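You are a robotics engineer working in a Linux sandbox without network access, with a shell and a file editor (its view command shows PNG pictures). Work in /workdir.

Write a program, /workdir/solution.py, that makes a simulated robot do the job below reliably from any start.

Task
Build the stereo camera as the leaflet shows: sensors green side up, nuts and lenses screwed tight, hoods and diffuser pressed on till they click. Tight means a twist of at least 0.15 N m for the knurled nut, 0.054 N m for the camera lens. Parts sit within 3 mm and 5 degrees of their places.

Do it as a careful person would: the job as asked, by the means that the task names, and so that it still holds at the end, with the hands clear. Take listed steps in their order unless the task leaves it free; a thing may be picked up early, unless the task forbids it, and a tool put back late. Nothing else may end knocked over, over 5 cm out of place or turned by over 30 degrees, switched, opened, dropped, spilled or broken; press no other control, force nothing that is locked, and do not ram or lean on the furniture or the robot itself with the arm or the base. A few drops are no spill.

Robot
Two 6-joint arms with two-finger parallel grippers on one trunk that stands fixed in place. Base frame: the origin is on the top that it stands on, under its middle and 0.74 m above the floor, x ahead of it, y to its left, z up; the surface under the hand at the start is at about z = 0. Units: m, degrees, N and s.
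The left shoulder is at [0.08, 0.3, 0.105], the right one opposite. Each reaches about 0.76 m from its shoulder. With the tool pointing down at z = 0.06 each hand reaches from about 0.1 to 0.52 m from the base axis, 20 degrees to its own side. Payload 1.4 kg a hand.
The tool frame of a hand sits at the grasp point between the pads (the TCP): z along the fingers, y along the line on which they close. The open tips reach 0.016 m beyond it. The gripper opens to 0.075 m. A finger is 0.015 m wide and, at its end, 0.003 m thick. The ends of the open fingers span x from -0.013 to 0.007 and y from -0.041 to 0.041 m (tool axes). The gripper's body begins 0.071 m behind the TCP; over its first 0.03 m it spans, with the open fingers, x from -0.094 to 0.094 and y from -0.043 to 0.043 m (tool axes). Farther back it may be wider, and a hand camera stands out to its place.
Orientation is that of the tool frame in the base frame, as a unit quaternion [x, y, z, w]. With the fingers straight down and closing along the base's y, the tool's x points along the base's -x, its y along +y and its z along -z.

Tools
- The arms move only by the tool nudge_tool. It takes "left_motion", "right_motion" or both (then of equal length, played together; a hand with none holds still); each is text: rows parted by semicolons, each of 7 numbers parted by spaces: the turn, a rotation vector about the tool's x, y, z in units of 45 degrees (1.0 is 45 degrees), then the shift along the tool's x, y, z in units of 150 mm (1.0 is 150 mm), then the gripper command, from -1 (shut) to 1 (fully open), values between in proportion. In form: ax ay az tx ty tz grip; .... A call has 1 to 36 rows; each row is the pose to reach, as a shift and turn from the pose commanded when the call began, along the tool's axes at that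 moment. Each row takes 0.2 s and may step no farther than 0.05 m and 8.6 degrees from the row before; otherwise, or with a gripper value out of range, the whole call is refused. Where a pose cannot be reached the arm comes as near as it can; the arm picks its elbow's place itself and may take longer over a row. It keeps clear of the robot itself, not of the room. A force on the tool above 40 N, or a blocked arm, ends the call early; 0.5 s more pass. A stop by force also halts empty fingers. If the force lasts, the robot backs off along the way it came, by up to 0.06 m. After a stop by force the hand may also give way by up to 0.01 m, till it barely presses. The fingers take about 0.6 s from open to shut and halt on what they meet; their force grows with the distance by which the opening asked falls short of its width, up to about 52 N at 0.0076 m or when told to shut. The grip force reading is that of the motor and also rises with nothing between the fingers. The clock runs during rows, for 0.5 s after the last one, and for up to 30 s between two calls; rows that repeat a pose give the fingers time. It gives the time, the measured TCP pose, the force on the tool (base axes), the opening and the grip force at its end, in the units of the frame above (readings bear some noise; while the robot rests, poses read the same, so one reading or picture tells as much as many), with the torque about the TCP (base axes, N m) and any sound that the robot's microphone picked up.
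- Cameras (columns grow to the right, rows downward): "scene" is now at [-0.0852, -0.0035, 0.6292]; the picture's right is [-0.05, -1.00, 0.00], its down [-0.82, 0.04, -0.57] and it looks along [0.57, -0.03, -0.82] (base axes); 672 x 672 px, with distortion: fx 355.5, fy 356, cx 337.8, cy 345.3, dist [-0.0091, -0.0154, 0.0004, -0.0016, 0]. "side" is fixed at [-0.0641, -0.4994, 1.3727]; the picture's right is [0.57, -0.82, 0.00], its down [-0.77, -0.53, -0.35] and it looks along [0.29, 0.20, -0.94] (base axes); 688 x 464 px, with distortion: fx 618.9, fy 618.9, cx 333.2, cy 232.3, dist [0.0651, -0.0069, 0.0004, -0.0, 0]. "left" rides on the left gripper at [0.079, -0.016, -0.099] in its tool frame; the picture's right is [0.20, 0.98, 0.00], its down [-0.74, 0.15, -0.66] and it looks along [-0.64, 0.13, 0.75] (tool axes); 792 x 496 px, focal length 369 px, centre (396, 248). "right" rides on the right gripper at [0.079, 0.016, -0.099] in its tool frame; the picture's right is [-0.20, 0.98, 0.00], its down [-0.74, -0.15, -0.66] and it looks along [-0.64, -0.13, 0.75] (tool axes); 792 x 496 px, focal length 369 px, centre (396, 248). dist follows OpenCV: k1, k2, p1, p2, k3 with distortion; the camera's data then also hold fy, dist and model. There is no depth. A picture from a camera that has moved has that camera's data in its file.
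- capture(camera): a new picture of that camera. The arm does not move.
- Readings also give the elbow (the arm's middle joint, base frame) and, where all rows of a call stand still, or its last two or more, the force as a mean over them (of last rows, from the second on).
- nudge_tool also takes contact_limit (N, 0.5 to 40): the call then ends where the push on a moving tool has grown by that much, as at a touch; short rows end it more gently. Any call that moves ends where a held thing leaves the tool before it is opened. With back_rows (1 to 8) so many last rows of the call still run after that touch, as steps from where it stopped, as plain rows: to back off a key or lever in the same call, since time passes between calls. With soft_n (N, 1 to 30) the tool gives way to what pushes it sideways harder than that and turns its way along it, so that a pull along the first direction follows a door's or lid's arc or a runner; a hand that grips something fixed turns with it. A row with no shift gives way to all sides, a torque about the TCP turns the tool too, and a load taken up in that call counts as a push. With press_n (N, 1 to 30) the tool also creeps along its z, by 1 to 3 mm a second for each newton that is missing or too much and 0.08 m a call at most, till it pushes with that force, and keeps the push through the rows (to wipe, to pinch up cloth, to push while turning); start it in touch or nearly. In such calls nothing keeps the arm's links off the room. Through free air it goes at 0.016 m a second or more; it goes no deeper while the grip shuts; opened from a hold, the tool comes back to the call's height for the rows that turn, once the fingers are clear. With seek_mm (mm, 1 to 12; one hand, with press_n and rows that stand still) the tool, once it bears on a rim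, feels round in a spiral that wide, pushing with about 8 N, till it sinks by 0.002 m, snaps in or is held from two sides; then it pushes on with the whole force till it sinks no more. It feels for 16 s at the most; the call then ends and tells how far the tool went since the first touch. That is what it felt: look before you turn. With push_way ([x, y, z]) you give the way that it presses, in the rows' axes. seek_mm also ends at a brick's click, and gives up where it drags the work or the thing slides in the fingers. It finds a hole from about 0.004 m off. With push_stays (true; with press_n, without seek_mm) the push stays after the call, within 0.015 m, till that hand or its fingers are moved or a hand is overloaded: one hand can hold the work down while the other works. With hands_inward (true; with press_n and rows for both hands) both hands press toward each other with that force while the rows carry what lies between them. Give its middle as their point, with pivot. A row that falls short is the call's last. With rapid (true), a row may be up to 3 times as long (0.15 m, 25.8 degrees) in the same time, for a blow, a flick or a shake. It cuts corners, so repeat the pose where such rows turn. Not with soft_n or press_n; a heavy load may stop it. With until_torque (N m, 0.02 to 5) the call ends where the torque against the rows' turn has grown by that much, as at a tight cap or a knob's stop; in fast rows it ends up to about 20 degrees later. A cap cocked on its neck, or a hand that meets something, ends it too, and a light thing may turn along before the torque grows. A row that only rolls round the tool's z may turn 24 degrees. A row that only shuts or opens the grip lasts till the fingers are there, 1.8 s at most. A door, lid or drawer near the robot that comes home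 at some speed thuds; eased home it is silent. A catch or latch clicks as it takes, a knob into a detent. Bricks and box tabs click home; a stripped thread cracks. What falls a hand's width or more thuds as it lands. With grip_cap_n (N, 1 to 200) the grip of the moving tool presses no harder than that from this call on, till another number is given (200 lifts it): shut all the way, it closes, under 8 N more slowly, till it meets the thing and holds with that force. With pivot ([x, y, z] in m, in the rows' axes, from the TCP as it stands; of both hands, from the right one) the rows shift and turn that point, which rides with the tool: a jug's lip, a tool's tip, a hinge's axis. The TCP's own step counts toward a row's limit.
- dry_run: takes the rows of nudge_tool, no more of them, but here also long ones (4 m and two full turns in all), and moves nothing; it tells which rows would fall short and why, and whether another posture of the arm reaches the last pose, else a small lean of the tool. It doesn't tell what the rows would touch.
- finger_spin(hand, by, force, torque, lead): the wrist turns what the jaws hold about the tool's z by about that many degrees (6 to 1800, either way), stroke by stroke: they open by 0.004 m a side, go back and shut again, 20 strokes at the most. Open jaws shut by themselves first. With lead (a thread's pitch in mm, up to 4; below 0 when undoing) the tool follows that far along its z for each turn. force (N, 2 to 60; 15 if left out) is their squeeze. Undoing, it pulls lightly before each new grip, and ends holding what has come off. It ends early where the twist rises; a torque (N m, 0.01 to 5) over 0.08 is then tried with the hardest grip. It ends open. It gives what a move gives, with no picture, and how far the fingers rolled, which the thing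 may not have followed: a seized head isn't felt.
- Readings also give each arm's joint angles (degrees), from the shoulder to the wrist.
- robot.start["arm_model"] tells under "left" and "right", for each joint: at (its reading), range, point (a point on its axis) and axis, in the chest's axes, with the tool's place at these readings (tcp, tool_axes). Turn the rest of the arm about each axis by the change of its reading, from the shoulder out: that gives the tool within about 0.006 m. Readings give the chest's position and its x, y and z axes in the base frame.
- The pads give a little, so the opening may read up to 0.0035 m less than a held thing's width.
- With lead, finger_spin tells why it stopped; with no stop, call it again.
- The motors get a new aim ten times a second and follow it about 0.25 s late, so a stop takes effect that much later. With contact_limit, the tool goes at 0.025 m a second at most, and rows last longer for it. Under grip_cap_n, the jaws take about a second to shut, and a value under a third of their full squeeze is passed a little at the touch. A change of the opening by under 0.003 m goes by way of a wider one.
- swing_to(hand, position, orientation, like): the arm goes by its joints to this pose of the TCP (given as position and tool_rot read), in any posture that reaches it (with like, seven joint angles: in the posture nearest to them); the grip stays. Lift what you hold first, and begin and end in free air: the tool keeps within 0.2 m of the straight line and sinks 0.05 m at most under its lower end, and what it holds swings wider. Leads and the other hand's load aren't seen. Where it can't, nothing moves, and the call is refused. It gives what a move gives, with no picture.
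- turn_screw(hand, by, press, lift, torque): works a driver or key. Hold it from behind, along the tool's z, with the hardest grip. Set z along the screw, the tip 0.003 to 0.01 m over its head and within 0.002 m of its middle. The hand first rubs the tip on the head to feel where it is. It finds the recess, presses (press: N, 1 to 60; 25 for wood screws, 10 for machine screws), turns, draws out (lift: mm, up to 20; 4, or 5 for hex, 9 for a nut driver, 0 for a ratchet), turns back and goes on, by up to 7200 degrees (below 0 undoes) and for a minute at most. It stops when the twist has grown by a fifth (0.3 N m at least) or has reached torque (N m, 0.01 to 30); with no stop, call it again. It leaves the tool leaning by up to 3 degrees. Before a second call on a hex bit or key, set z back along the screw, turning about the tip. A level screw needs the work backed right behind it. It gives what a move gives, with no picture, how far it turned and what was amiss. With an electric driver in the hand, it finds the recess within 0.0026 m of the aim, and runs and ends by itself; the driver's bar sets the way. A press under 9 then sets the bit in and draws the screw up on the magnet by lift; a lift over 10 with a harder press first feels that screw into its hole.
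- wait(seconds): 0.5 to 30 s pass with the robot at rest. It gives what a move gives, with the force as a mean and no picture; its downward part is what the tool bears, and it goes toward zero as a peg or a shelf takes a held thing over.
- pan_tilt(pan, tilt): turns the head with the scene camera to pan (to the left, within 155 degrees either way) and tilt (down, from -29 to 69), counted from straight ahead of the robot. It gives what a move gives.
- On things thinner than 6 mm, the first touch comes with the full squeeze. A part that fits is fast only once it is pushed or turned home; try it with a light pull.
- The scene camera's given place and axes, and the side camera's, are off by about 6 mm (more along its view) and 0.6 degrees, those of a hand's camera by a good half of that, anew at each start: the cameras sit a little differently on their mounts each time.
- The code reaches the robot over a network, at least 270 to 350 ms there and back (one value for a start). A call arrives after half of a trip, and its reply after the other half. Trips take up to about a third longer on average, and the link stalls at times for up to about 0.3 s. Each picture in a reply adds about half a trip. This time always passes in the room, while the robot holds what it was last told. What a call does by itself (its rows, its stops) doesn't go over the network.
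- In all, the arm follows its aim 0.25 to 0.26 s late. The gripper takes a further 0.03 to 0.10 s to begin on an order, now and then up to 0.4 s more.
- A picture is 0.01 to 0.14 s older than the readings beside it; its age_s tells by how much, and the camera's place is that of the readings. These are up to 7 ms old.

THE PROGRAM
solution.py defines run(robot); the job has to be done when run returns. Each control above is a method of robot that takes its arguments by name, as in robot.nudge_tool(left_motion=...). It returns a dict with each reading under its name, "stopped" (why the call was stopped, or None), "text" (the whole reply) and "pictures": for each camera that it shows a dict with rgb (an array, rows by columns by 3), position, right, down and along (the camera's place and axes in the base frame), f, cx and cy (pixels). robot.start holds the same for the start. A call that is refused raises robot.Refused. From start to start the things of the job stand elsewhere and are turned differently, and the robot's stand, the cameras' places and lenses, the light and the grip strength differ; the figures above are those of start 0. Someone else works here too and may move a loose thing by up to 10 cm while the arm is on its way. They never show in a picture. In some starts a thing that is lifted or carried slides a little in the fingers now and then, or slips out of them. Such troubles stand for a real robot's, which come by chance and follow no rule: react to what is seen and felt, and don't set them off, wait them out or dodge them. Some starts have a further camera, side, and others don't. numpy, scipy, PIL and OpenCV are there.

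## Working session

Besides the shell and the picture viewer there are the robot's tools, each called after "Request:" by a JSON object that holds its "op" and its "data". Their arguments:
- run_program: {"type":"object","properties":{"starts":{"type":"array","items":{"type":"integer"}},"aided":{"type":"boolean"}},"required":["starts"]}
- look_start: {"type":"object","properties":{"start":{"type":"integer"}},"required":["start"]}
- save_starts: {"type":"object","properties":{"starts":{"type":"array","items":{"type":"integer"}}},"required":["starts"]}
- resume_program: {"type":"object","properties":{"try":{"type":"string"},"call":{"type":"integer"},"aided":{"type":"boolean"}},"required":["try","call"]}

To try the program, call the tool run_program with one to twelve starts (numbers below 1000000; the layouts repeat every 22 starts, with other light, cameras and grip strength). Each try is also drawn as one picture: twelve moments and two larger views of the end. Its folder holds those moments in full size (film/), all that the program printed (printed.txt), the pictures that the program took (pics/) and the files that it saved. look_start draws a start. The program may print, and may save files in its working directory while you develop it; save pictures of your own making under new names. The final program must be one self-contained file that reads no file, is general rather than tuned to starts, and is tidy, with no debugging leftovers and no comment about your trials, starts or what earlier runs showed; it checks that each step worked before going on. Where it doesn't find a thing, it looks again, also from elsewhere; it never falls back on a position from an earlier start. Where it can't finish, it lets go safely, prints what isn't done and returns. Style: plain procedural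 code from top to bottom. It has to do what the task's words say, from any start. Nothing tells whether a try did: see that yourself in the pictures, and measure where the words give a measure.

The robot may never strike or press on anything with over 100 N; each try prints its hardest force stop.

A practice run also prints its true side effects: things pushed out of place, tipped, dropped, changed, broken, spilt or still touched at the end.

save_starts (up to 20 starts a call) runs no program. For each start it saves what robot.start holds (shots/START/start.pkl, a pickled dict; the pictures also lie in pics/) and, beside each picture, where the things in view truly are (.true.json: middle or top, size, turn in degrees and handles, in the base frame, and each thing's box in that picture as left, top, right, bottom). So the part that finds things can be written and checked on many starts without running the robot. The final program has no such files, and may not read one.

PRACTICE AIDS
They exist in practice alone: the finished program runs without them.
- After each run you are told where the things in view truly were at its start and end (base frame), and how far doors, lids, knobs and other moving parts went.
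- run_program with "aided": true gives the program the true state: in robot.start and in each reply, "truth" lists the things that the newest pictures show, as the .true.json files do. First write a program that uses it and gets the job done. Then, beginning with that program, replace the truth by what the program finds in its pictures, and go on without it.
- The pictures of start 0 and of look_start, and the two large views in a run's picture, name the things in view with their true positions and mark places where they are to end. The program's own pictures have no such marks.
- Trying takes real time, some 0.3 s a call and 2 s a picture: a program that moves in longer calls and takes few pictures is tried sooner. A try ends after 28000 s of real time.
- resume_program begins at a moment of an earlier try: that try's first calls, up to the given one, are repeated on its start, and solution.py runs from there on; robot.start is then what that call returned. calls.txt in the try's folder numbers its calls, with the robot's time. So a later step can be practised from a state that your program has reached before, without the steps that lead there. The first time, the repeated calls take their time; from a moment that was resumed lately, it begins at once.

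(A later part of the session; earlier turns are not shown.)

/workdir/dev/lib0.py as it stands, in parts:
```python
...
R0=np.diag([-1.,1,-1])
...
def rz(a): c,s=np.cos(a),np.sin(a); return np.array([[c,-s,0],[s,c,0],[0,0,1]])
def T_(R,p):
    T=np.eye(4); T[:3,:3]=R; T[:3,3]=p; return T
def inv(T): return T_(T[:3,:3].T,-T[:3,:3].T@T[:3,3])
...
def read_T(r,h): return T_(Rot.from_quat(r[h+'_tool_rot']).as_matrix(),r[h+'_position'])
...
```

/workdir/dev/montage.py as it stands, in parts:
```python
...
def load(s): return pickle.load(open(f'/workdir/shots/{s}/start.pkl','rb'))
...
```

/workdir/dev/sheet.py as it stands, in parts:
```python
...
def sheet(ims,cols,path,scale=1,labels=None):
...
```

View /workdir/view/a.png

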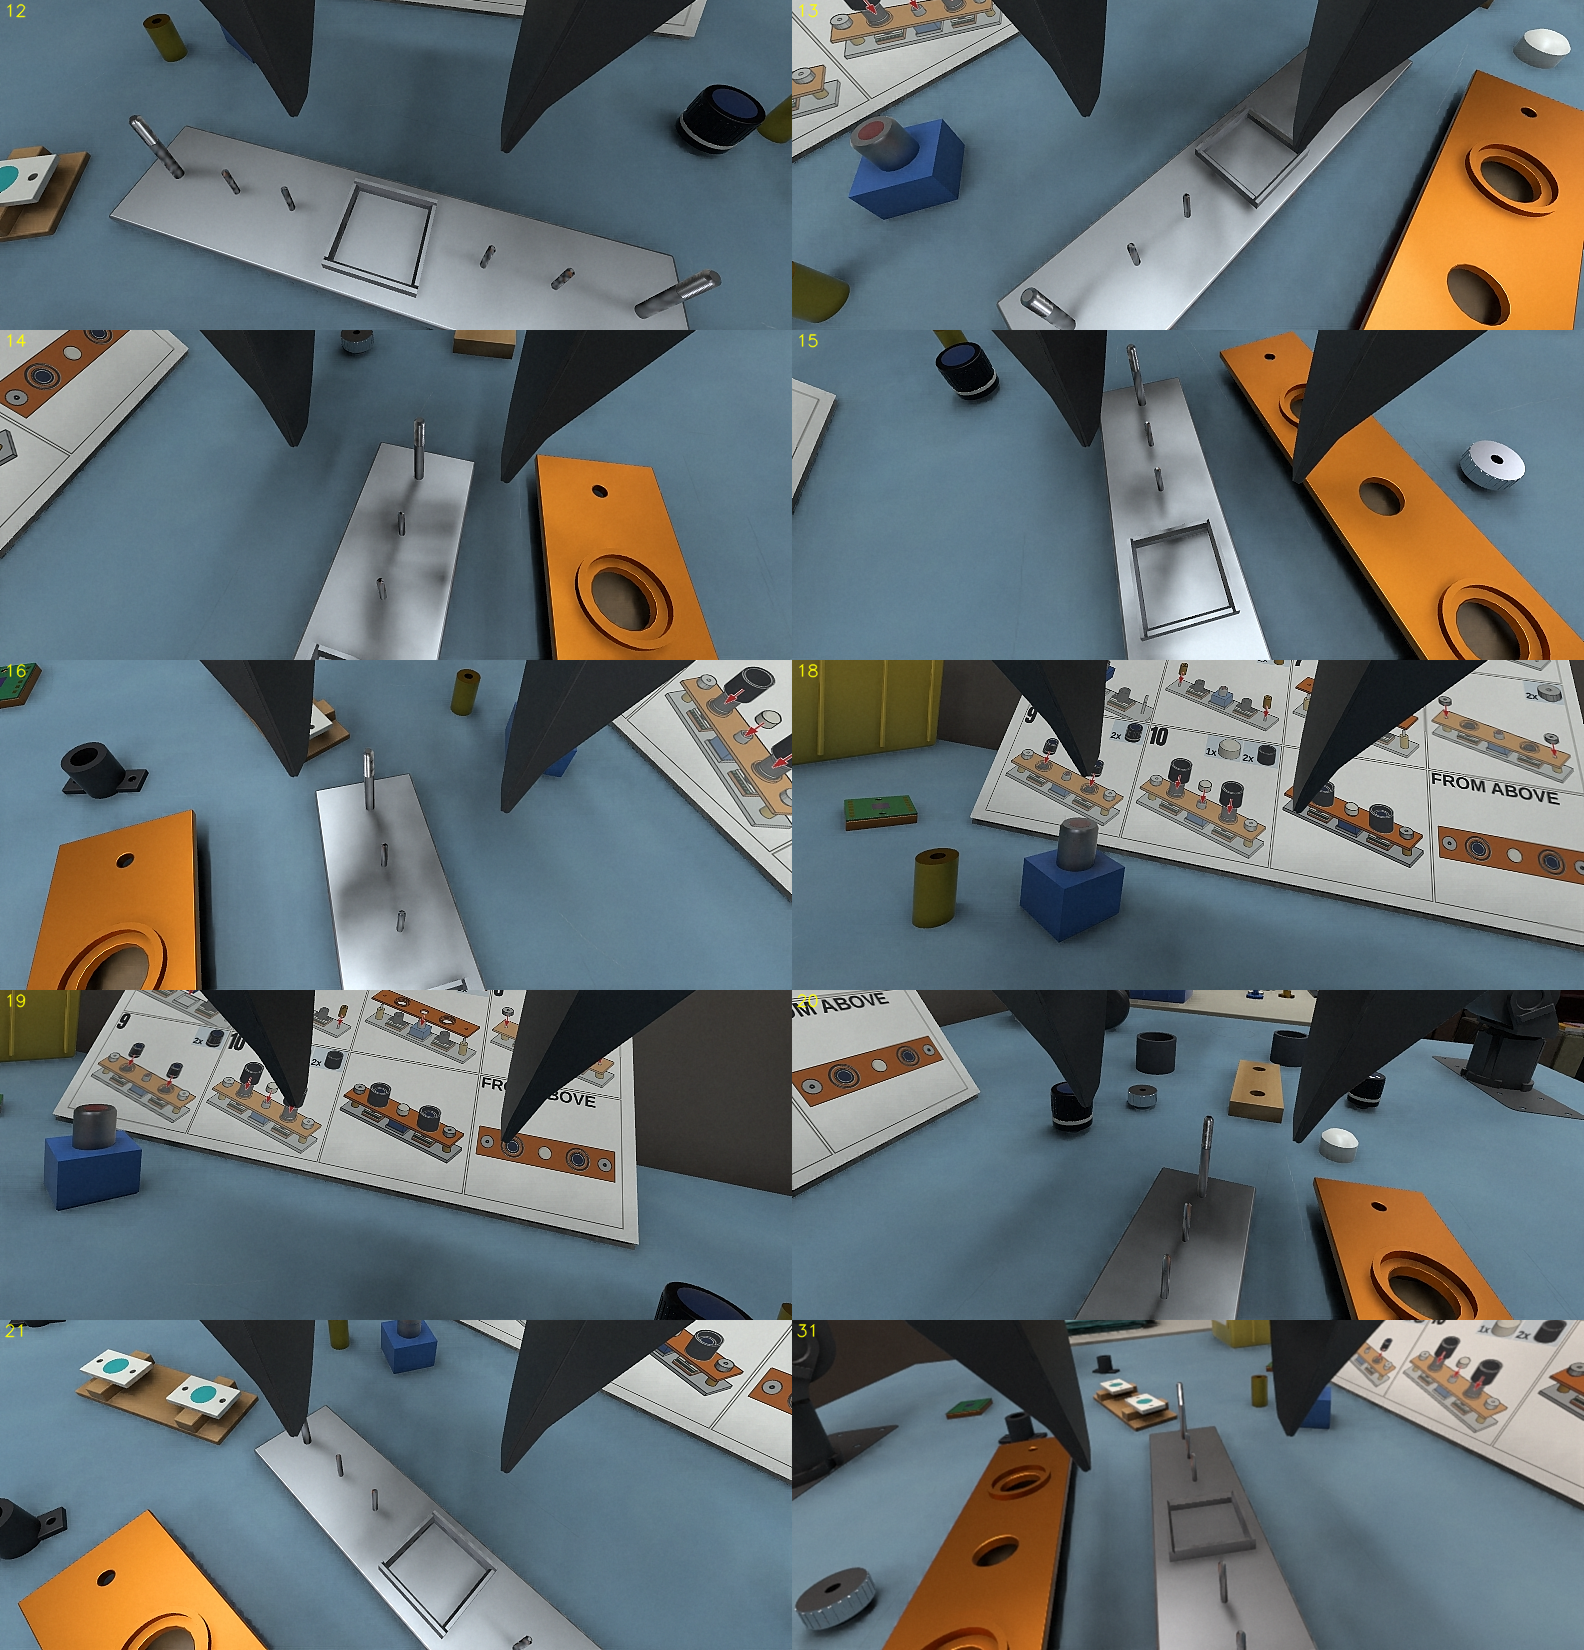

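```bash
cd /workdir; cat > dev/fit0.py <<'E'
import numpy as np, cv2
from lib0 import *
from scipy.optimize import least_squares
# shapes in mm: ('box',x,y,z0,z1,hx,hy) ('cyl',x,y,z0,z1,r) ('ring',x,y,z,r) ('rect',x,y,z,hx,hy)
G=dict(bt=6,bl=126,bw=28,pa=46,pb=74,pr=1.5,ph=25,sx=110,sr=3,sh=53,ko=20.5,ki=17.5,kh=11,
       ft=5,fl=126,fw=28,fz=14,fc=9.5,fh=12.5,fri=16,fro=19.5,fe=3.7,fx=60,
       bh=14,bhr=2.3,bs=5,fd=8,fhr=2.3,hr=10.5,hi=6,hf=3,hw=7,hhr=2.3,
       spi=3.5,pz=28,pr2=8.5,nz=5,ni=2.7,lz=12,lg=11,hoi=18.5,hoo=21.5,dr=11,dh=12)
def shapes(g):
    S={}
    S['camera back plate']=[('box',0,0,0,g['bt'],g['bl'],g['bw']),('box',0,0,g['bt'],g['kh'],g['ko'],g['ko']),('rect',0,0,g['kh'],g['ki'],g['ki'])]+[('pin',s*g[k],0,g['bt'],g['ph'],g['pr']) for s in(-1,1) for k in('pa','pb')]+[('pin',s*g['sx'],0,g['bt'],g['sh'],g['sr']) for s in(-1,1)]
    z=g['fz']; t=z+g['ft']
    S['orange front plate']=[('box',0,0,z,t,g['fl'],g['fw']),('ring',0,0,t,g['fc'])]+[e for s in(-1,1) for e in [('ring',s*g['sx'],0,t,g['fe']),('cyl',s*g['fx'],0,t,23,g['fro']),('ring',s*g['fx'],0,23,g['fri'])]]
    S['sensor board']=[('box',0,0,0,8,20,18),('rect',0,0,8,g['bs'],g['bs']),('ring',-g['bh'],0,8,g['bhr']),('ring',g['bh'],0,8,g['bhr'])]
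    S['light filter']=[('box',0,0,14,18,20,12),('ring',0,0,18,g['fd']),('ring',-g['bh'],0,18,g['fhr']),('ring',g['bh'],0,18,g['fhr'])]
    S['lens holder']=[('box',0,0,0,g['hf'],20,g['hw']),('cyl',0,0,g['hf'],24,g['hr']),('ring',0,0,24,g['hi']),('ring',-g['bh'],0,g['hf'],g['hhr']),('ring',g['bh'],0,g['hf'],g['hhr'])]
    S['brass spacer']=[('cyl',0,0,0,29,8),('ring',0,0,29,g['spi'])]
    S['blue projector']=[('box',0,0,0,g['pz'],17,17),('cyl',0,0,g['pz'],46,g['pr2'])]
    S['knurled nut']=[('cyl',0,0,g['nz'],15,12),('ring',0,0,15,g['ni'])]
    S['camera lens']=[('cyl',0,0,g['lz'],33,14),('ring',0,0,33,g['lg'])]
    S['lens hood']=[('cyl',0,0,0,36,g['hoo']),('ring',0,0,36,g['hoi'])]
    S['diffuser']=[('cyl',0,0,0,g['dh'],g['dr'])]
    return S
def outline(shape,eye,counts=None,step=2.0):
    """edge points (mm), tangents, primitive index, facing flag; counts fixes the sampling"""
    P=[];D=[];K=[];F=[];used=[]
    def num(L):
        n=max(3,int(L/step)) if counts is None else counts[len(used)]
        used.append(n); return n
    def line(a,b,k,f=True):
        a=np.array(a,float);b=np.array(b,float);L=np.linalg.norm(b-a);n=num(L)
        t=(np.arange(n)+.5)/n; P.append(a+t[:,None]*(b-a)); D.append(np.tile((b-a)/L,(n,1))); K.append(np.full(n,k)); F.append(np.full(n,f))
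    def circle(x,y,z,r,k):
        n=num(max(2*np.pi*r,12*step)); a=np.arange(n)*2*np.pi/n; c,s=np.cos(a),np.sin(a)
        P.append(np.c_[x+r*c,y+r*s,np.full(n,z)]); D.append(np.c_[-s,c,0*s]); K.append(np.full(n,k)); F.append(np.ones(n,bool))
    for k,e in enumerate(shape):
        kind,x,y=e[:3]
        if kind in('box','rect'):
            hx,hy=e[-2:]; C=[(x-hx,y-hy),(x+hx,y-hy),(x+hx,y+hy),(x-hx,y+hy)]
            for i in range(4):
                for z in (e[3:5] if kind=='box' else e[3:4]): line((*C[i],z),(*C[(i+1)%4],z),k)
                if kind=='box' and e[4]-e[3]>7: line((*C[i],e[3]),(*C[i],e[4]),k)
        elif kind=='ring': circle(x,y,e[3],e[4],k)
        else:
            z0,z1,r=e[3:]
            if kind=='cyl': circle(x,y,z0,r,k); circle(x,y,z1,r,k)
            d=eye[:2]-(x,y); L=np.linalg.norm(d); a=np.arctan2(d[1],d[0]); b=np.arccos(min(1,r/L))
            for s in(-1,1):
                u=(x+r*np.cos(a+s*b),y+r*np.sin(a+s*b)); line((*u,z0),(*u,z1),k,L>r)
    return np.vstack(P),np.vstack(D),np.concatenate(K),np.concatenate(F),used
def hidden(shape,eye,P,shrink=0.15):
    out=np.zeros(len(P),bool); d=eye-P; d[np.abs(d)<1e-9]=1e-9
    for e in shape:
        if e[0] in('ring','rect'): continue
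        a=(e[3]+shrink-P[:,2])/d[:,2]; b=(e[4]-shrink-P[:,2])/d[:,2]; lo=np.maximum(np.minimum(a,b),0); hi=np.minimum(np.maximum(a,b),1)
        if e[0]=='box':
            for i in(0,1):
                a=(e[1+i]-e[5+i]+shrink-P[:,i])/d[:,i]; b=(e[1+i]+e[5+i]-shrink-P[:,i])/d[:,i]
                lo=np.maximum(lo,np.minimum(a,b)); hi=np.minimum(hi,np.maximum(a,b))
        else:
            o=P[:,:2]-e[1:3]; A=(d[:,:2]**2).sum(1); B=(o*d[:,:2]).sum(1); C=(o**2).sum(1)-(e[5]-shrink)**2
            disc=B*B-A*C; s=np.sqrt(np.maximum(disc,0)); lo=np.maximum(lo,(-B-s)/A); hi=np.where(disc>0,np.minimum(hi,(-B+s)/A),-1)
        out|=hi>lo
    return out
def camT(c):
    R=np.c_[c['right'],c['down'],c['along']]; return T_(Rot.from_matrix(R).as_matrix(),c['position'])
def proj(c,X): return X[:,:2]/X[:,2:]*c['f']+(c['cx']-.5,c['cy']-.5)
def app(T,P): return P@T[:3,:3].T+T[:3,3]
def twist(v): return T_(Rot.from_rotvec(v[3:]).as_matrix(),v[:3])
def fingermask(h):
    m=np.zeros((496,792),np.uint8)
    a=np.array([(287,168),(303,172),(300,215),(275,330),(250,440),(400,440),(405,410),(465,410),(470,290),(485,205),(510,205),(545,255),(610,345),(690,455),(690,496),(100,496),(60,365),(200,260),(250,195)])
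    if h=='right': a[:,0]=792-a[:,0]
    cv2.fillPoly(m,[a],1); return cv2.dilate(m,np.ones((13,13),np.uint8))>0
def prep(c):
    im=c['rgb'].astype(np.float32); return cv2.GaussianBlur(np.sqrt(im+8)*16,(0,0),0.7)
def profiles(im,p,n,R,st=0.5):
    o=np.arange(-R-1,R+1+1e-6,st); t=np.c_[-n[:,1],n[:,0]]; acc=0
    for k in(-1.2,0,1.2):
        X=p[:,None]+k*t[:,None]+o[None,:,None]*n[:,None]
        acc=acc+cv2.remap(im,X[...,0].astype(np.float32),X[...,1].astype(np.float32),cv2.INTER_LINEAR,borderMode=cv2.BORDER_REPLICATE)
    m=int(round(1/st)); g=np.linalg.norm(acc[:,m+m//2:acc.shape[1]-m//2]-acc[:,m//2:acc.shape[1]-m-m//2],axis=2)/3
    return o[m:len(o)-m],g
def match(im,p,n,R,sig):
    o,g=profiles(im,p,n,R)
    pk=(g[:,1:-1]>=g[:,:-2])&(g[:,1:-1]>g[:,2:])
    s=pk*np.minimum(g[:,1:-1],40)*np.exp(-.5*(o[1:-1]/sig)**2)
    i=s.argmax(1)+1; r=np.arange(len(p)); a,b,c=g[r,i-1],g[r,i],g[r,i+1]
    off=o[i]+0.5*0.5*(a-c)/np.minimum(a-2*b+c,-1e-6)
    w=np.where(s.max(1)>0,np.clip((b-3)/12,0,1),0)
    return off,w
def samples(c,C,objs,S,mask,step=2.0):
    """objs: list of (name,T). returns per object dict with visible samples"""
    out=[]; Ci=inv(C)
    for j,(name,T) in enumerate(objs):
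        eye=app(inv(T),C[None,:3,3])[0]*1000
        P,D,K,F,cnt=outline(S[name],eye,step=step); W=app(T,P/1000); X=app(Ci,W)
        v=F&(X[:,2]>0.03); X[~v,2]=1; p=proj(c,X); H,Wd=mask.shape
        v&=(p[:,0]>4)&(p[:,0]<Wd-5)&(p[:,1]>4)&(p[:,1]<H-5)
        if not v.any(): continue
        v[v]=~mask[p[v,1].astype(int),p[v,0].astype(int)]
        for n2,T2 in objs:
            I=inv(T2); v[v]=~hidden(S[n2],app(I,C[None,:3,3])[0]*1000,app(I,W[v])*1000)
        if v.sum()<5: continue
        t=proj(c,app(Ci@T,(P+D*.1)/1000)[v])-p[v]; t/=np.linalg.norm(t,axis=1)[:,None]
        out.append(dict(j=j,name=name,v=v,P=P[v]/1000,W=W[v],p=p[v],n=np.c_[-t[:,1],t[:,0]],K=K[v],cnt=cnt,eye=eye))
    return out
def coarse(im,p,n,R):
    gx=cv2.Sobel(im,-1,1,0)/8; gy=cv2.Sobel(im,-1,0,1)/8; score=np.zeros((2*R+1,2*R+1),np.float32)
    b=np.round(np.arctan2(n[:,1],n[:,0])/np.pi*8).astype(int)%8
    for k in range(8):
        a=k*np.pi/8; e=np.minimum(np.linalg.norm(gx*np.cos(a)+gy*np.sin(a),axis=2)/12,1).astype(np.float32)
        e=cv2.copyMakeBorder(cv2.GaussianBlur(cv2.dilate(e,np.ones((3,3))),(0,0),2.5),R,R,R,R,0)
        for x,y in np.round(p[b==k]).astype(int): score+=e[y:y+2*R+1,x:x+2*R+1]
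    y,x=np.unravel_index(score.argmax(),score.shape); return np.array([x-R,y-R])
def fitcam(c,C,objs,S,mask,R0=50):
    im=prep(c)
    if R0:
        sm=samples(c,C,objs,S,mask,4); 
        if not sm: return None
        p=np.vstack([s['p'] for s in sm]); n=np.vstack([s['n'] for s in sm]); W=np.vstack([s['W'] for s in sm])
        d=coarse(im,p,n,R0)
        f=lambda v:np.r_[(proj(c,app(inv(C@twist(v)),W[::5]))-p[::5]-d).ravel()/5,v[:3]/.004,v[3:]/.05]
        C=C@twist(least_squares(f,np.zeros(6)).x)
    for R in ((16,12,8,6,4,3,2,2) if R0 else (4,3,2)):
        sm=samples(c,C,objs,S,mask)
        if not sm: return None
        p=np.vstack([s['p'] for s in sm]); n=np.vstack([s['n'] for s in sm]); W=np.vstack([s['W'] for s in sm])
        off,w=match(im,p,n,R,R*.7)
        f=lambda v:np.r_[w*(((proj(c,app(inv(C@twist(v)),W))-p)*n).sum(1)-off),v[:3]/.01,v[3:]/.05]
        r=least_squares(f,np.zeros(6),loss='cauchy',f_scale=R/4,x_scale='jac'); C=C@twist(r.x)
    good=(np.abs(r.fun[:-6])<0.8*w)&(w>.3)
    return C,good.mean(),len(p)
def draw(c,sm,z=1):
    im=cv2.resize(c['rgb'],None,fx=z,fy=z,interpolation=cv2.INTER_CUBIC)
    for s in sm:
        for x,y in s['p']: im[int((y+.5)*z),int((x+.5)*z)]=(255,0,255) if z<2 else (0,255,0)
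    return im
E
cat > dev/e1.py <<'E'
import sys,pickle; sys.path.insert(0,'/workdir/dev')
from fit0 import *; from sheet import *
L=pickle.load(open('/workdir/runs/005_start13/log.pkl','rb'))
C=[e for h in L for e in L[h] if e['kind']=='cap']
tr={}
for e in C:
    for t in e['truth']: tr[(t['name'],*t['centre'])]=t
objs=[(t['name'],T_(rz(np.radians(t['yaw'])),[*t['centre'][:2],0])) for t in tr.values()]
print(len(objs),set(o[0] for o in objs))
S=shapes(G); ims=[]
for i,e in enumerate(C):
    c=e['pic']; m=fingermask(e['cam']); r=fitcam(c,camT(c),objs,S,m)
    e['C']=r[0]; E=r[0]@inv(camT(c)); Tt=read_T(e['r'],e['cam'])
    print(i,round(r[1],2),r[2],'rot(tool)',np.round(Tt[:3,:3].T@Rot.from_matrix(E[:3,:3]).as_rotvec(degrees=True),1),'tcp',np.round(((E@Tt)[:3,3]-Tt[:3,3])*1000,1))
    ims.append(draw(c,samples(c,r[0],objs,S,m,1))[:330][::-1,::-1])
pickle.dump((C,objs),open('/workdir/dev/e1.pkl','wb'))
sheet([ims[i] for i in(1,3,6,12,13,25)],2,'/workdir/view/a.png')
E
time python3 dev/e1.py
```

```text
17 {'lens hood', 'brass spacer', 'lens holder', 'light filter', 'blue projector', 'knurled nut', 'camera back plate', 'orange front plate', 'sensor board', 'camera lens'}
0 0.54 737 rot(tool) [-1.7 -2.4 -1. ] tcp [ 0.6  1.7 -1.6]
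1 0.61 1733 rot(tool) [-2.5 -1.9  0. ] tcp [-0.8  2.1  0.8]
2 0.54 1160 rot(tool) [-1.  -2.9 -1.4] tcp [ 1.   1.4 -2.7]
3 0.54 2090 rot(tool) [-2.3 -1.1 -0.2] tcp [-0.2  0.8  2.5]
4 0.72 344 rot(tool) [-1.  -1.4 -1.4] tcp [-3.1  7.1  0.5]
5 0.65 939 rot(tool) [-2.4 -1.1 -0.4] tcp [-3.3  6.5  2.8]
6 0.41 1476 rot(tool) [-0.9 -2.3 -1.1] tcp [-0.6 -3.6 -1. ]
7 0.5 1477 rot(tool) [-2.2 -0.  -0.3] tcp [-1.1 -2.1  1.6]
8 0.48 1076 rot(tool) [-0.5 -2.1 -1. ] tcp [-2.1 -5.6 -1.1]
9 0.61 1112 rot(tool) [-2.4 -0.6 -0.4] tcp [-3.9 -6.1  2.8]
10 0.65 385 rot(tool) [-0.3 -2.2 -1.4] tcp [0.1 0.2 3.9]
11 0.56 420 rot(tool) [-0.6 -1.8 -1.4] tcp [0.3 0.9 5.4]
12 0.57 1102 rot(tool) [ 0.2 -2.8 -1.2] tcp [-0.5 -1.7 -1.3]
13 0.47 1426 rot(tool) [-2.4 -1.5 -1.5] tcp [-2.2 -3.7  0.1]
14 0.57 755 rot(tool) [-2.3 -0.5 -1.2] tcp [-2.4 -6.   0.4]
15 0.58 1111 rot(tool) [-2.6  0.3 -0.9] tcp [-3.3 -5.5  1.1]
16 0.66 926 rot(tool) [ 2.  -1.5 -0.9] tcp [-0.5  0.1 -0.4]
17 0.64 547 rot(tool) [-1.1 -2.5 -1.2] tcp [-1.3 -3.7  3.1]
18 0.66 439 rot(tool) [-0.4 -1.9 -1. ] tcp [-1.7 -3.3  5.2]
19 0.38 297 rot(tool) [-1.6 -3.1 -0.6] tcp [-2.6 -6.1 -1. ]
20 0.73 911 rot(tool) [-2.2 -0.1 -0.2] tcp [-2.8 -4.5  2.1]
21 0.6 1503 rot(tool) [ 1.  -2.  -0.9] tcp [ 0.2 -2.  -1.3]
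22 0.64 338 rot(tool) [-0.1 -0.3 -0.5] tcp [-2.4  0.9  3.7]
23 0.56 1383 rot(tool) [ 0.5 -0.5 -1. ] tcp [-3.5 -0.4  2.6]
24 0.55 891 rot(tool) [ 0.3 -0.6 -0.8] tcp [-2.6  1.1  2.2]
25 0.57 2084 rot(tool) [ 0.5 -0.1 -1. ] tcp [-2.6 -1.3  2.5]
26 0.6 1122 rot(tool) [-0.1 -0.2 -0.5] tcp [-3.6  0.4  0.4]
27 0.5 1950 rot(tool) [ 0.2 -0.1 -0.8] tcp [-2.  -2.2  0.9]
28 0.6 619 rot(tool) [ 0.9 -1.3 -0.8] tcp [-4.2  0.8  1.7]
29 0.51 2063 rot(tool) [ 0.7 -0.3 -0.9] tcp [-4.7 -1.8  2.7]
30 0.52 1734 rot(tool) [ 0.3  0.1 -0.8] tcp [-3.2  0.6  0.3]
31 0.56 1672 rot(tool) [ 0.4  0.1 -1. ] tcp [-3.7 -1.  -0.4]
32 0.49 1366 rot(tool) [ 0.6 -1.1 -1.1] tcp [-5.7  0.9 -2.7]
real	0m12.704s
user	0m14.237s
sys	0m0.896s
```

View /workdir/view/a.png

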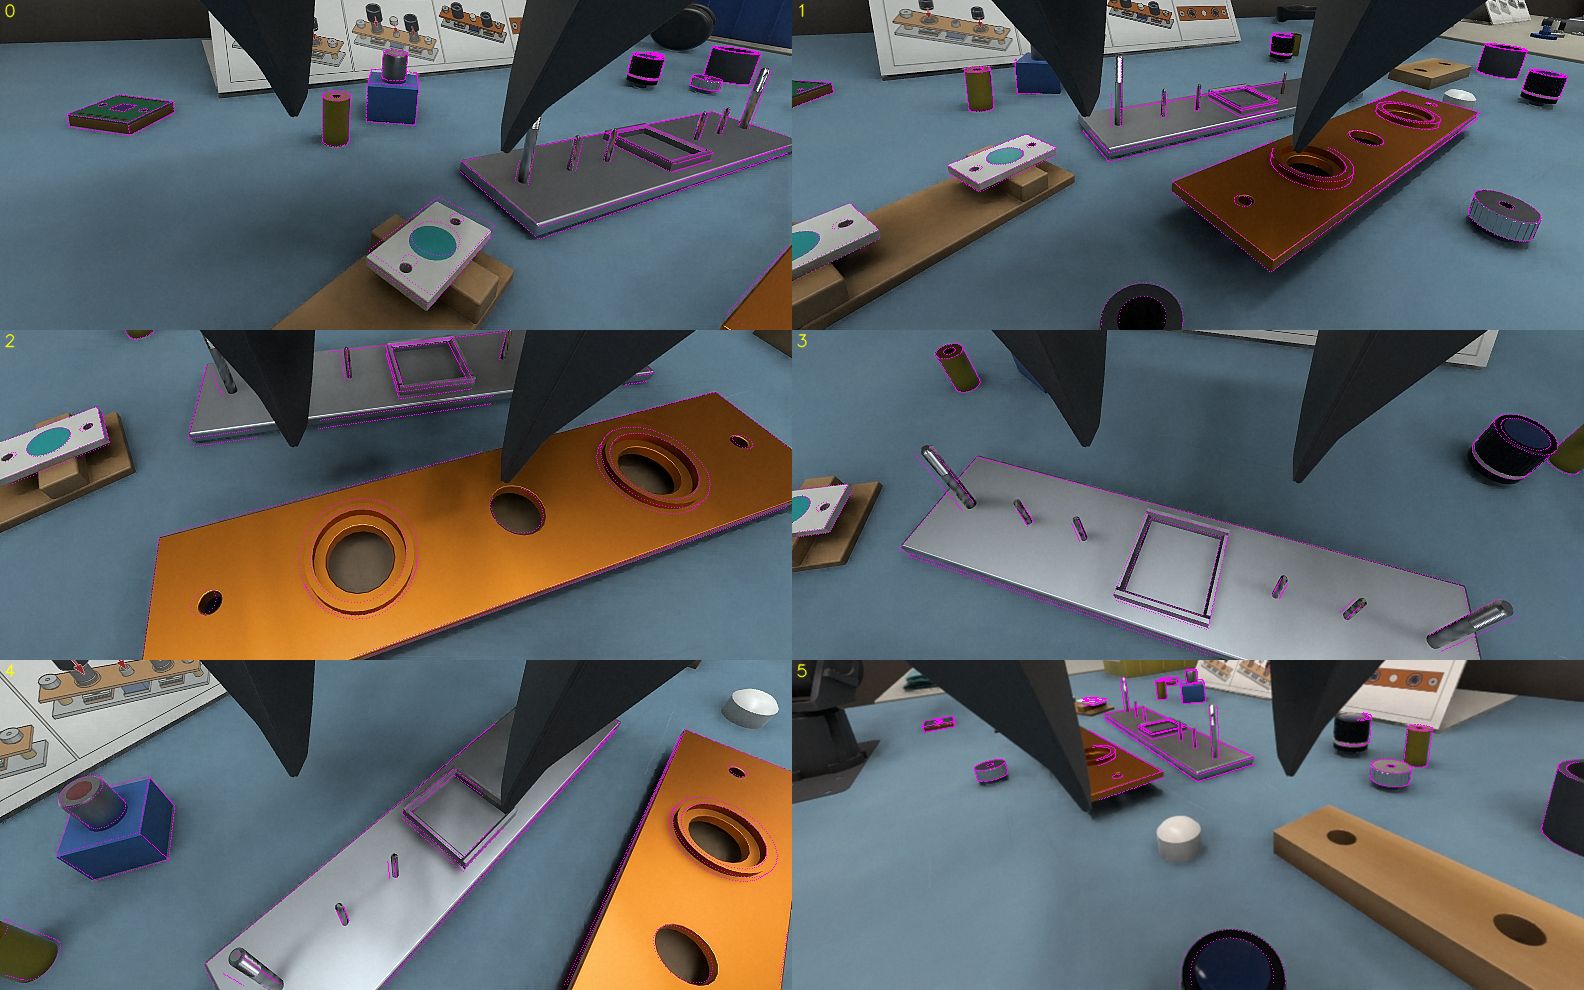

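```bash
cd /workdir; cat > dev/ba0.py <<'E'
import sys,pickle; sys.path.insert(0,'/workdir/dev')
from fit0 import *; from sheet import *
def bundle(C,objs,g,keys,Rs,prior=True,maxd=0.4):
    objs0=[(n,T.copy()) for n,T in objs]
    nc,no,ng=len(C),len(objs),len(keys); N=6*nc+3*no+ng
    ims=[prep(e['pic']) for e in C]
    for R in Rs:
        H=np.zeros((N,N)); b=np.zeros(N); S=shapes(g); Sg=[shapes({**g,k:g[k]+.05}) for k in keys]; tot=[]
        for i,e in enumerate(C):
            c=e['pic']; Ci=inv(e['C'])
            for s in samples(c,e['C'],objs,S,fingermask(e['cam']),1.5):
                X=app(Ci,s['W']); off,w=match(ims[i],s['p'],s['n'],R,R*.7)
                w=w**2/(1+(off/(R/4))**2)*(np.linalg.norm(X,axis=1)<maxd); tot.append(off[w>.1])
                n=s['n']; gX=c['f']/X[:,2:]*np.c_[n,-(n*X[:,:2]).sum(1)/X[:,2]]; gW=gX@Ci[:3,:3]; T=objs[s['j']][1]
                J=[-gX,-np.cross(X,gX),gW[:,:2],np.cross(s['W']-T[:3,3],gW)[:,2:]]; idx=[*range(6*i,6*i+6),*range(6*nc+3*s['j'],6*nc+3*s['j']+3)]
                for k in range(ng):
                    if Sg[k][s['name']]!=S[s['name']]:
                        dP=(outline(Sg[k][s['name']],s['eye'],s['cnt'])[0][s['v']]/1000-s['P'])/.05
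                        J.append(((dP@T[:3,:3].T)*gW).sum(1)[:,None]); idx.append(6*nc+3*no+k)
                J=np.hstack(J); H[np.ix_(idx,idx)]+=J.T@(J*w[:,None]); b[idx]+=J.T@(w*off)
        d=np.r_[np.tile([1/.01]*3+[1/.05]*3,nc),np.tile([1/.0003,1/.0003,1/.01],no),np.ones(ng)]**2; H+=np.diag(d)
        for j in range(no):
            E=objs0[j][1]@inv(objs[j][1]); k=6*nc+3*j
            b[k:k+3]+=d[k:k+3]*np.r_[(objs0[j][1]-objs[j][1])[:2,3],np.arctan2(E[1,0],E[0,0])]
        x=np.linalg.solve(H,b)
        for i,e in enumerate(C): e['C']=e['C']@twist(x[6*i:6*i+6])
        for j,(n,T) in enumerate(objs):
            v=x[6*nc+3*j:][:3]; T[:2,3]+=v[:2]; T[:3,:3]=rz(v[2])@T[:3,:3]
        for k,key in enumerate(keys): g[key]+=x[6*nc+3*no+k]
        print(R,np.std(np.concatenate(tot)).round(3),end='; ')
    print(); print({k:round(float(g[k]),2) for k in keys})
def zoom(C,objs,g,name,n=4,size=130,z=3,half=True):
    S=shapes(g); cand=[]
    for e in C:
        for s in samples(e['pic'],e['C'],objs,S,fingermask(e['cam']),1.0):
            if s['name']==name and s['v'].mean()>.25: cand.append((np.linalg.norm(s['W'].mean(0)-e['C'][:3,3]),e,s))
    cand.sort(key=lambda t:t[0]); out=[]
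    for d,e,s in cand[:n]:
        x,y=np.clip(s['p'].mean(0)-size/2,0,(792-size,496-size)).astype(int)
        im=draw(e['pic'],[s],z); out.append(im[y*z:(y+size)*z,x*z:(x+size)*z][::-1,::-1])
    return out
if __name__=='__main__':
    C,objs=pickle.load(open('/workdir/dev/e1.pkl','rb'))
    objs.append(('diffuser',T_(np.eye(3),[.296,-.048,0])))
    g=dict(G); g.update(fro=17.5,fri=14.5,fd=6.5,ph=23,bt=5)
    keys=[k for k in g if k not in('bl','fl')]
    bundle(C,objs,g,keys,[5,4,4,3,3,2,2,2,2])
    pickle.dump((C,objs,g),open('/workdir/dev/ba0.pkl','wb'))
    print(objs[-1][1][:3,3])
    sheet(sum([zoom(C,objs,g,n,2,150,3) for n in('sensor board','light filter','lens holder','knurled nut','camera lens','lens hood','blue projector','diffuser')],[]),4,'/workdir/view/a.png')
E
time python3 dev/ba0.py
```

```text
5 1.445; 4 1.024; 4 0.894; 3 0.67; 3 0.636; 2 0.488; 2 0.481; 2 0.479; 2 0.475; 
{'bt': 7.25, 'bw': 27.25, 'pa': 45.31, 'pb': 74.91, 'pr': 1.48, 'ph': 23.0, 'sx': 108.22, 'sr': 2.45, 'sh': 53.0, 'ko': 19.88, 'ki': 17.22, 'kh': 11.99, 'ft': 4.97, 'fw': 27.8, 'fz': 13.89, 'fc': 9.89, 'fh': 12.5, 'fri': 15.41, 'fro': 17.9, 'fe': 3.21, 'fx': 60.1, 'bh': 14.82, 'bhr': 1.89, 'bs': 4.76, 'fd': 7.92, 'fhr': 1.86, 'hr': 10.49, 'hi': 6.26, 'hf': 3.71, 'hw': 6.87, 'hhr': 1.82, 'spi': 2.71, 'pz': 25.57, 'pr2': 8.84, 'nz': 4.92, 'ni': 2.5, 'lz': 10.74, 'lg': 10.06, 'hoi': 17.96, 'hoo': 21.37, 'dr': 9.98, 'dh': 12.48}
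[ 0.2959 -0.048   0.    ]
real	0m18.013s
user	0m16.958s
sys	0m0.277s
```

View /workdir/view/a.png

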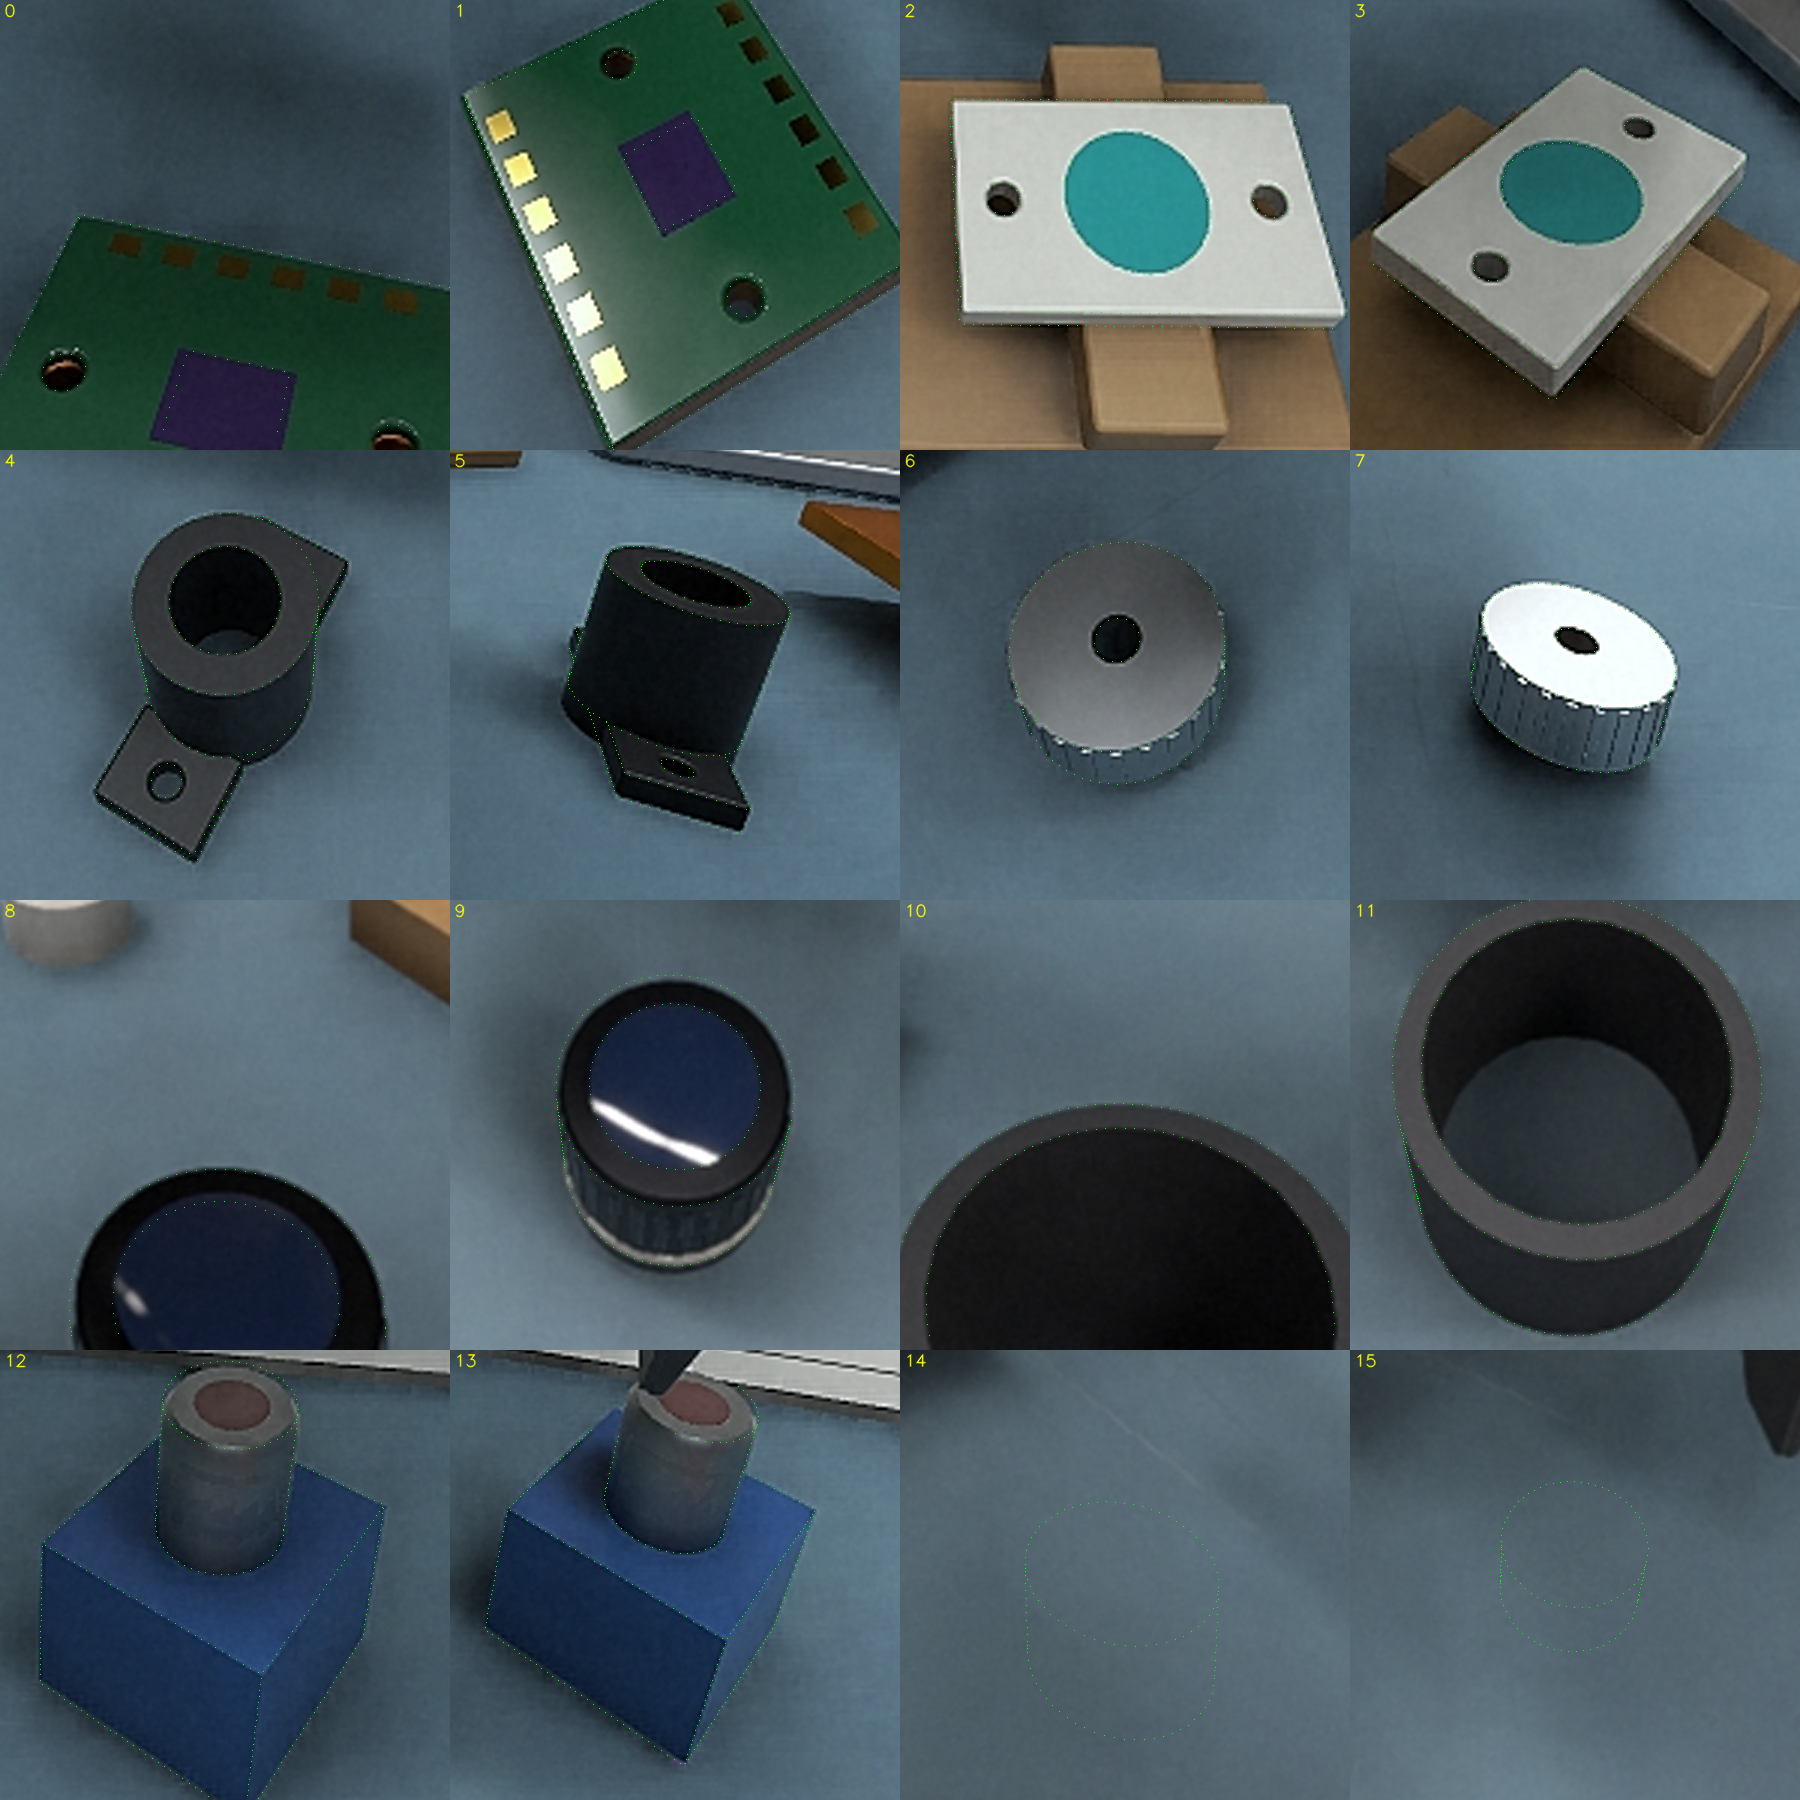

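```bash
cd /workdir; cat > dev/e2.py <<'E'
from ba0 import *
C,objs,g=pickle.load(open('/workdir/dev/ba0.pkl','rb'))
e=C[25]; c=e['pic']; u=np.array([792-(1178-792),330-(838-660)]); d=e['C'][:3,:3]@np.r_[(u-(396,248))/c['f'],1]; p=e['C'][:3,3]+d*(0.008-e['C'][2,3])/d[2]; print(p)
objs[-1]=('diffuser',T_(np.eye(3),[*p[:2],0]))
g.update(bt=8,bw=28,pa=45,pb=75,sx=108,sr=2.5,ko=20,ki=17.4,kh=12,bs=5.3,dr=11,dh=13,pz=26,fd=8,lz=9)
keys=[k for k in g if k not in('bl','fl','pa','pb','fz')]
g['fz']=14
bundle(C,objs,g,keys,[3,3,2,2,2,1.5,1.5])
pickle.dump((C,objs,g),open('/workdir/dev/ba1.pkl','wb'))
def crop(i,P,size=100,z=4,ov=False):
    e=C[i]; p=proj(e['pic'],app(inv(e['C']),P[None]))[0]; x,y=np.clip(p-size/2,0,(792-size,496-size)).astype(int)
    im=draw(e['pic'],samples(e['pic'],e['C'],objs,shapes(g),fingermask(e['cam']),1) if ov else [],z); return im[y*z:(y+size)*z,x*z:(x+size)*z][::-1,::-1]
B=[T for n,T in objs if n=='camera back plate'][0]; P=lambda *v:app(B,np.array([v])/1000)[0]
lens=[T for n,T in objs if n=='camera lens']; nut=[T for n,T in objs if n=='knurled nut']
sheet([crop(1,P(-108,0,20),ov=True),crop(1,P(-60,0,15)),crop(20,P(60,0,15),ov=True),crop(20,P(108,0,40)),crop(12,P(108,0,45)),crop(13,P(-108,0,45)),crop(12,P(0,0,10),130,3,True),crop(16,P(-108,0,25),ov=True),crop(25,objs[-1][1][:3,3]+[0,0,.008],ov=True),crop(13,objs[-1][1][:3,3]+[0,0,.008]),crop(29,lens[0][:3,3]+[0,0,.015],66,6,True),crop(29,nut[1][:3,3]+[0,0,.008],66,6,True)],4,'/workdir/view/a.png')
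E
time python3 dev/e2.py
```

```text
[ 0.2849 -0.0559  0.008 ]
3 0.717; 3 0.64; 2 0.479; 2 0.47; 2 0.466; 1.5 0.416; 1.5 0.415; 
{'bt': 7.35, 'bw': 27.34, 'pr': 1.45, 'ph': 23.0, 'sx': 108.2, 'sr': 2.47, 'sh': 53.0, 'ko': 19.92, 'ki': 17.18, 'kh': 12.04, 'ft': 4.86, 'fw': 27.81, 'fc': 9.88, 'fh': 12.5, 'fri': 15.42, 'fro': 17.9, 'fe': 3.21, 'fx': 60.08, 'bh': 14.84, 'bhr': 1.9, 'bs': 4.98, 'fd': 7.93, 'fhr': 1.87, 'hr': 10.5, 'hi': 6.27, 'hf': 3.7, 'hw': 6.87, 'hhr': 1.79, 'spi': 2.7, 'pz': 25.54, 'pr2': 8.87, 'nz': 4.91, 'ni': 2.5, 'lz': 10.74, 'lg': 10.04, 'hoi': 17.98, 'hoo': 21.4, 'dr': 12.11, 'dh': 12.2}
real	0m9.979s
user	0m9.103s
sys	0m0.341s
```

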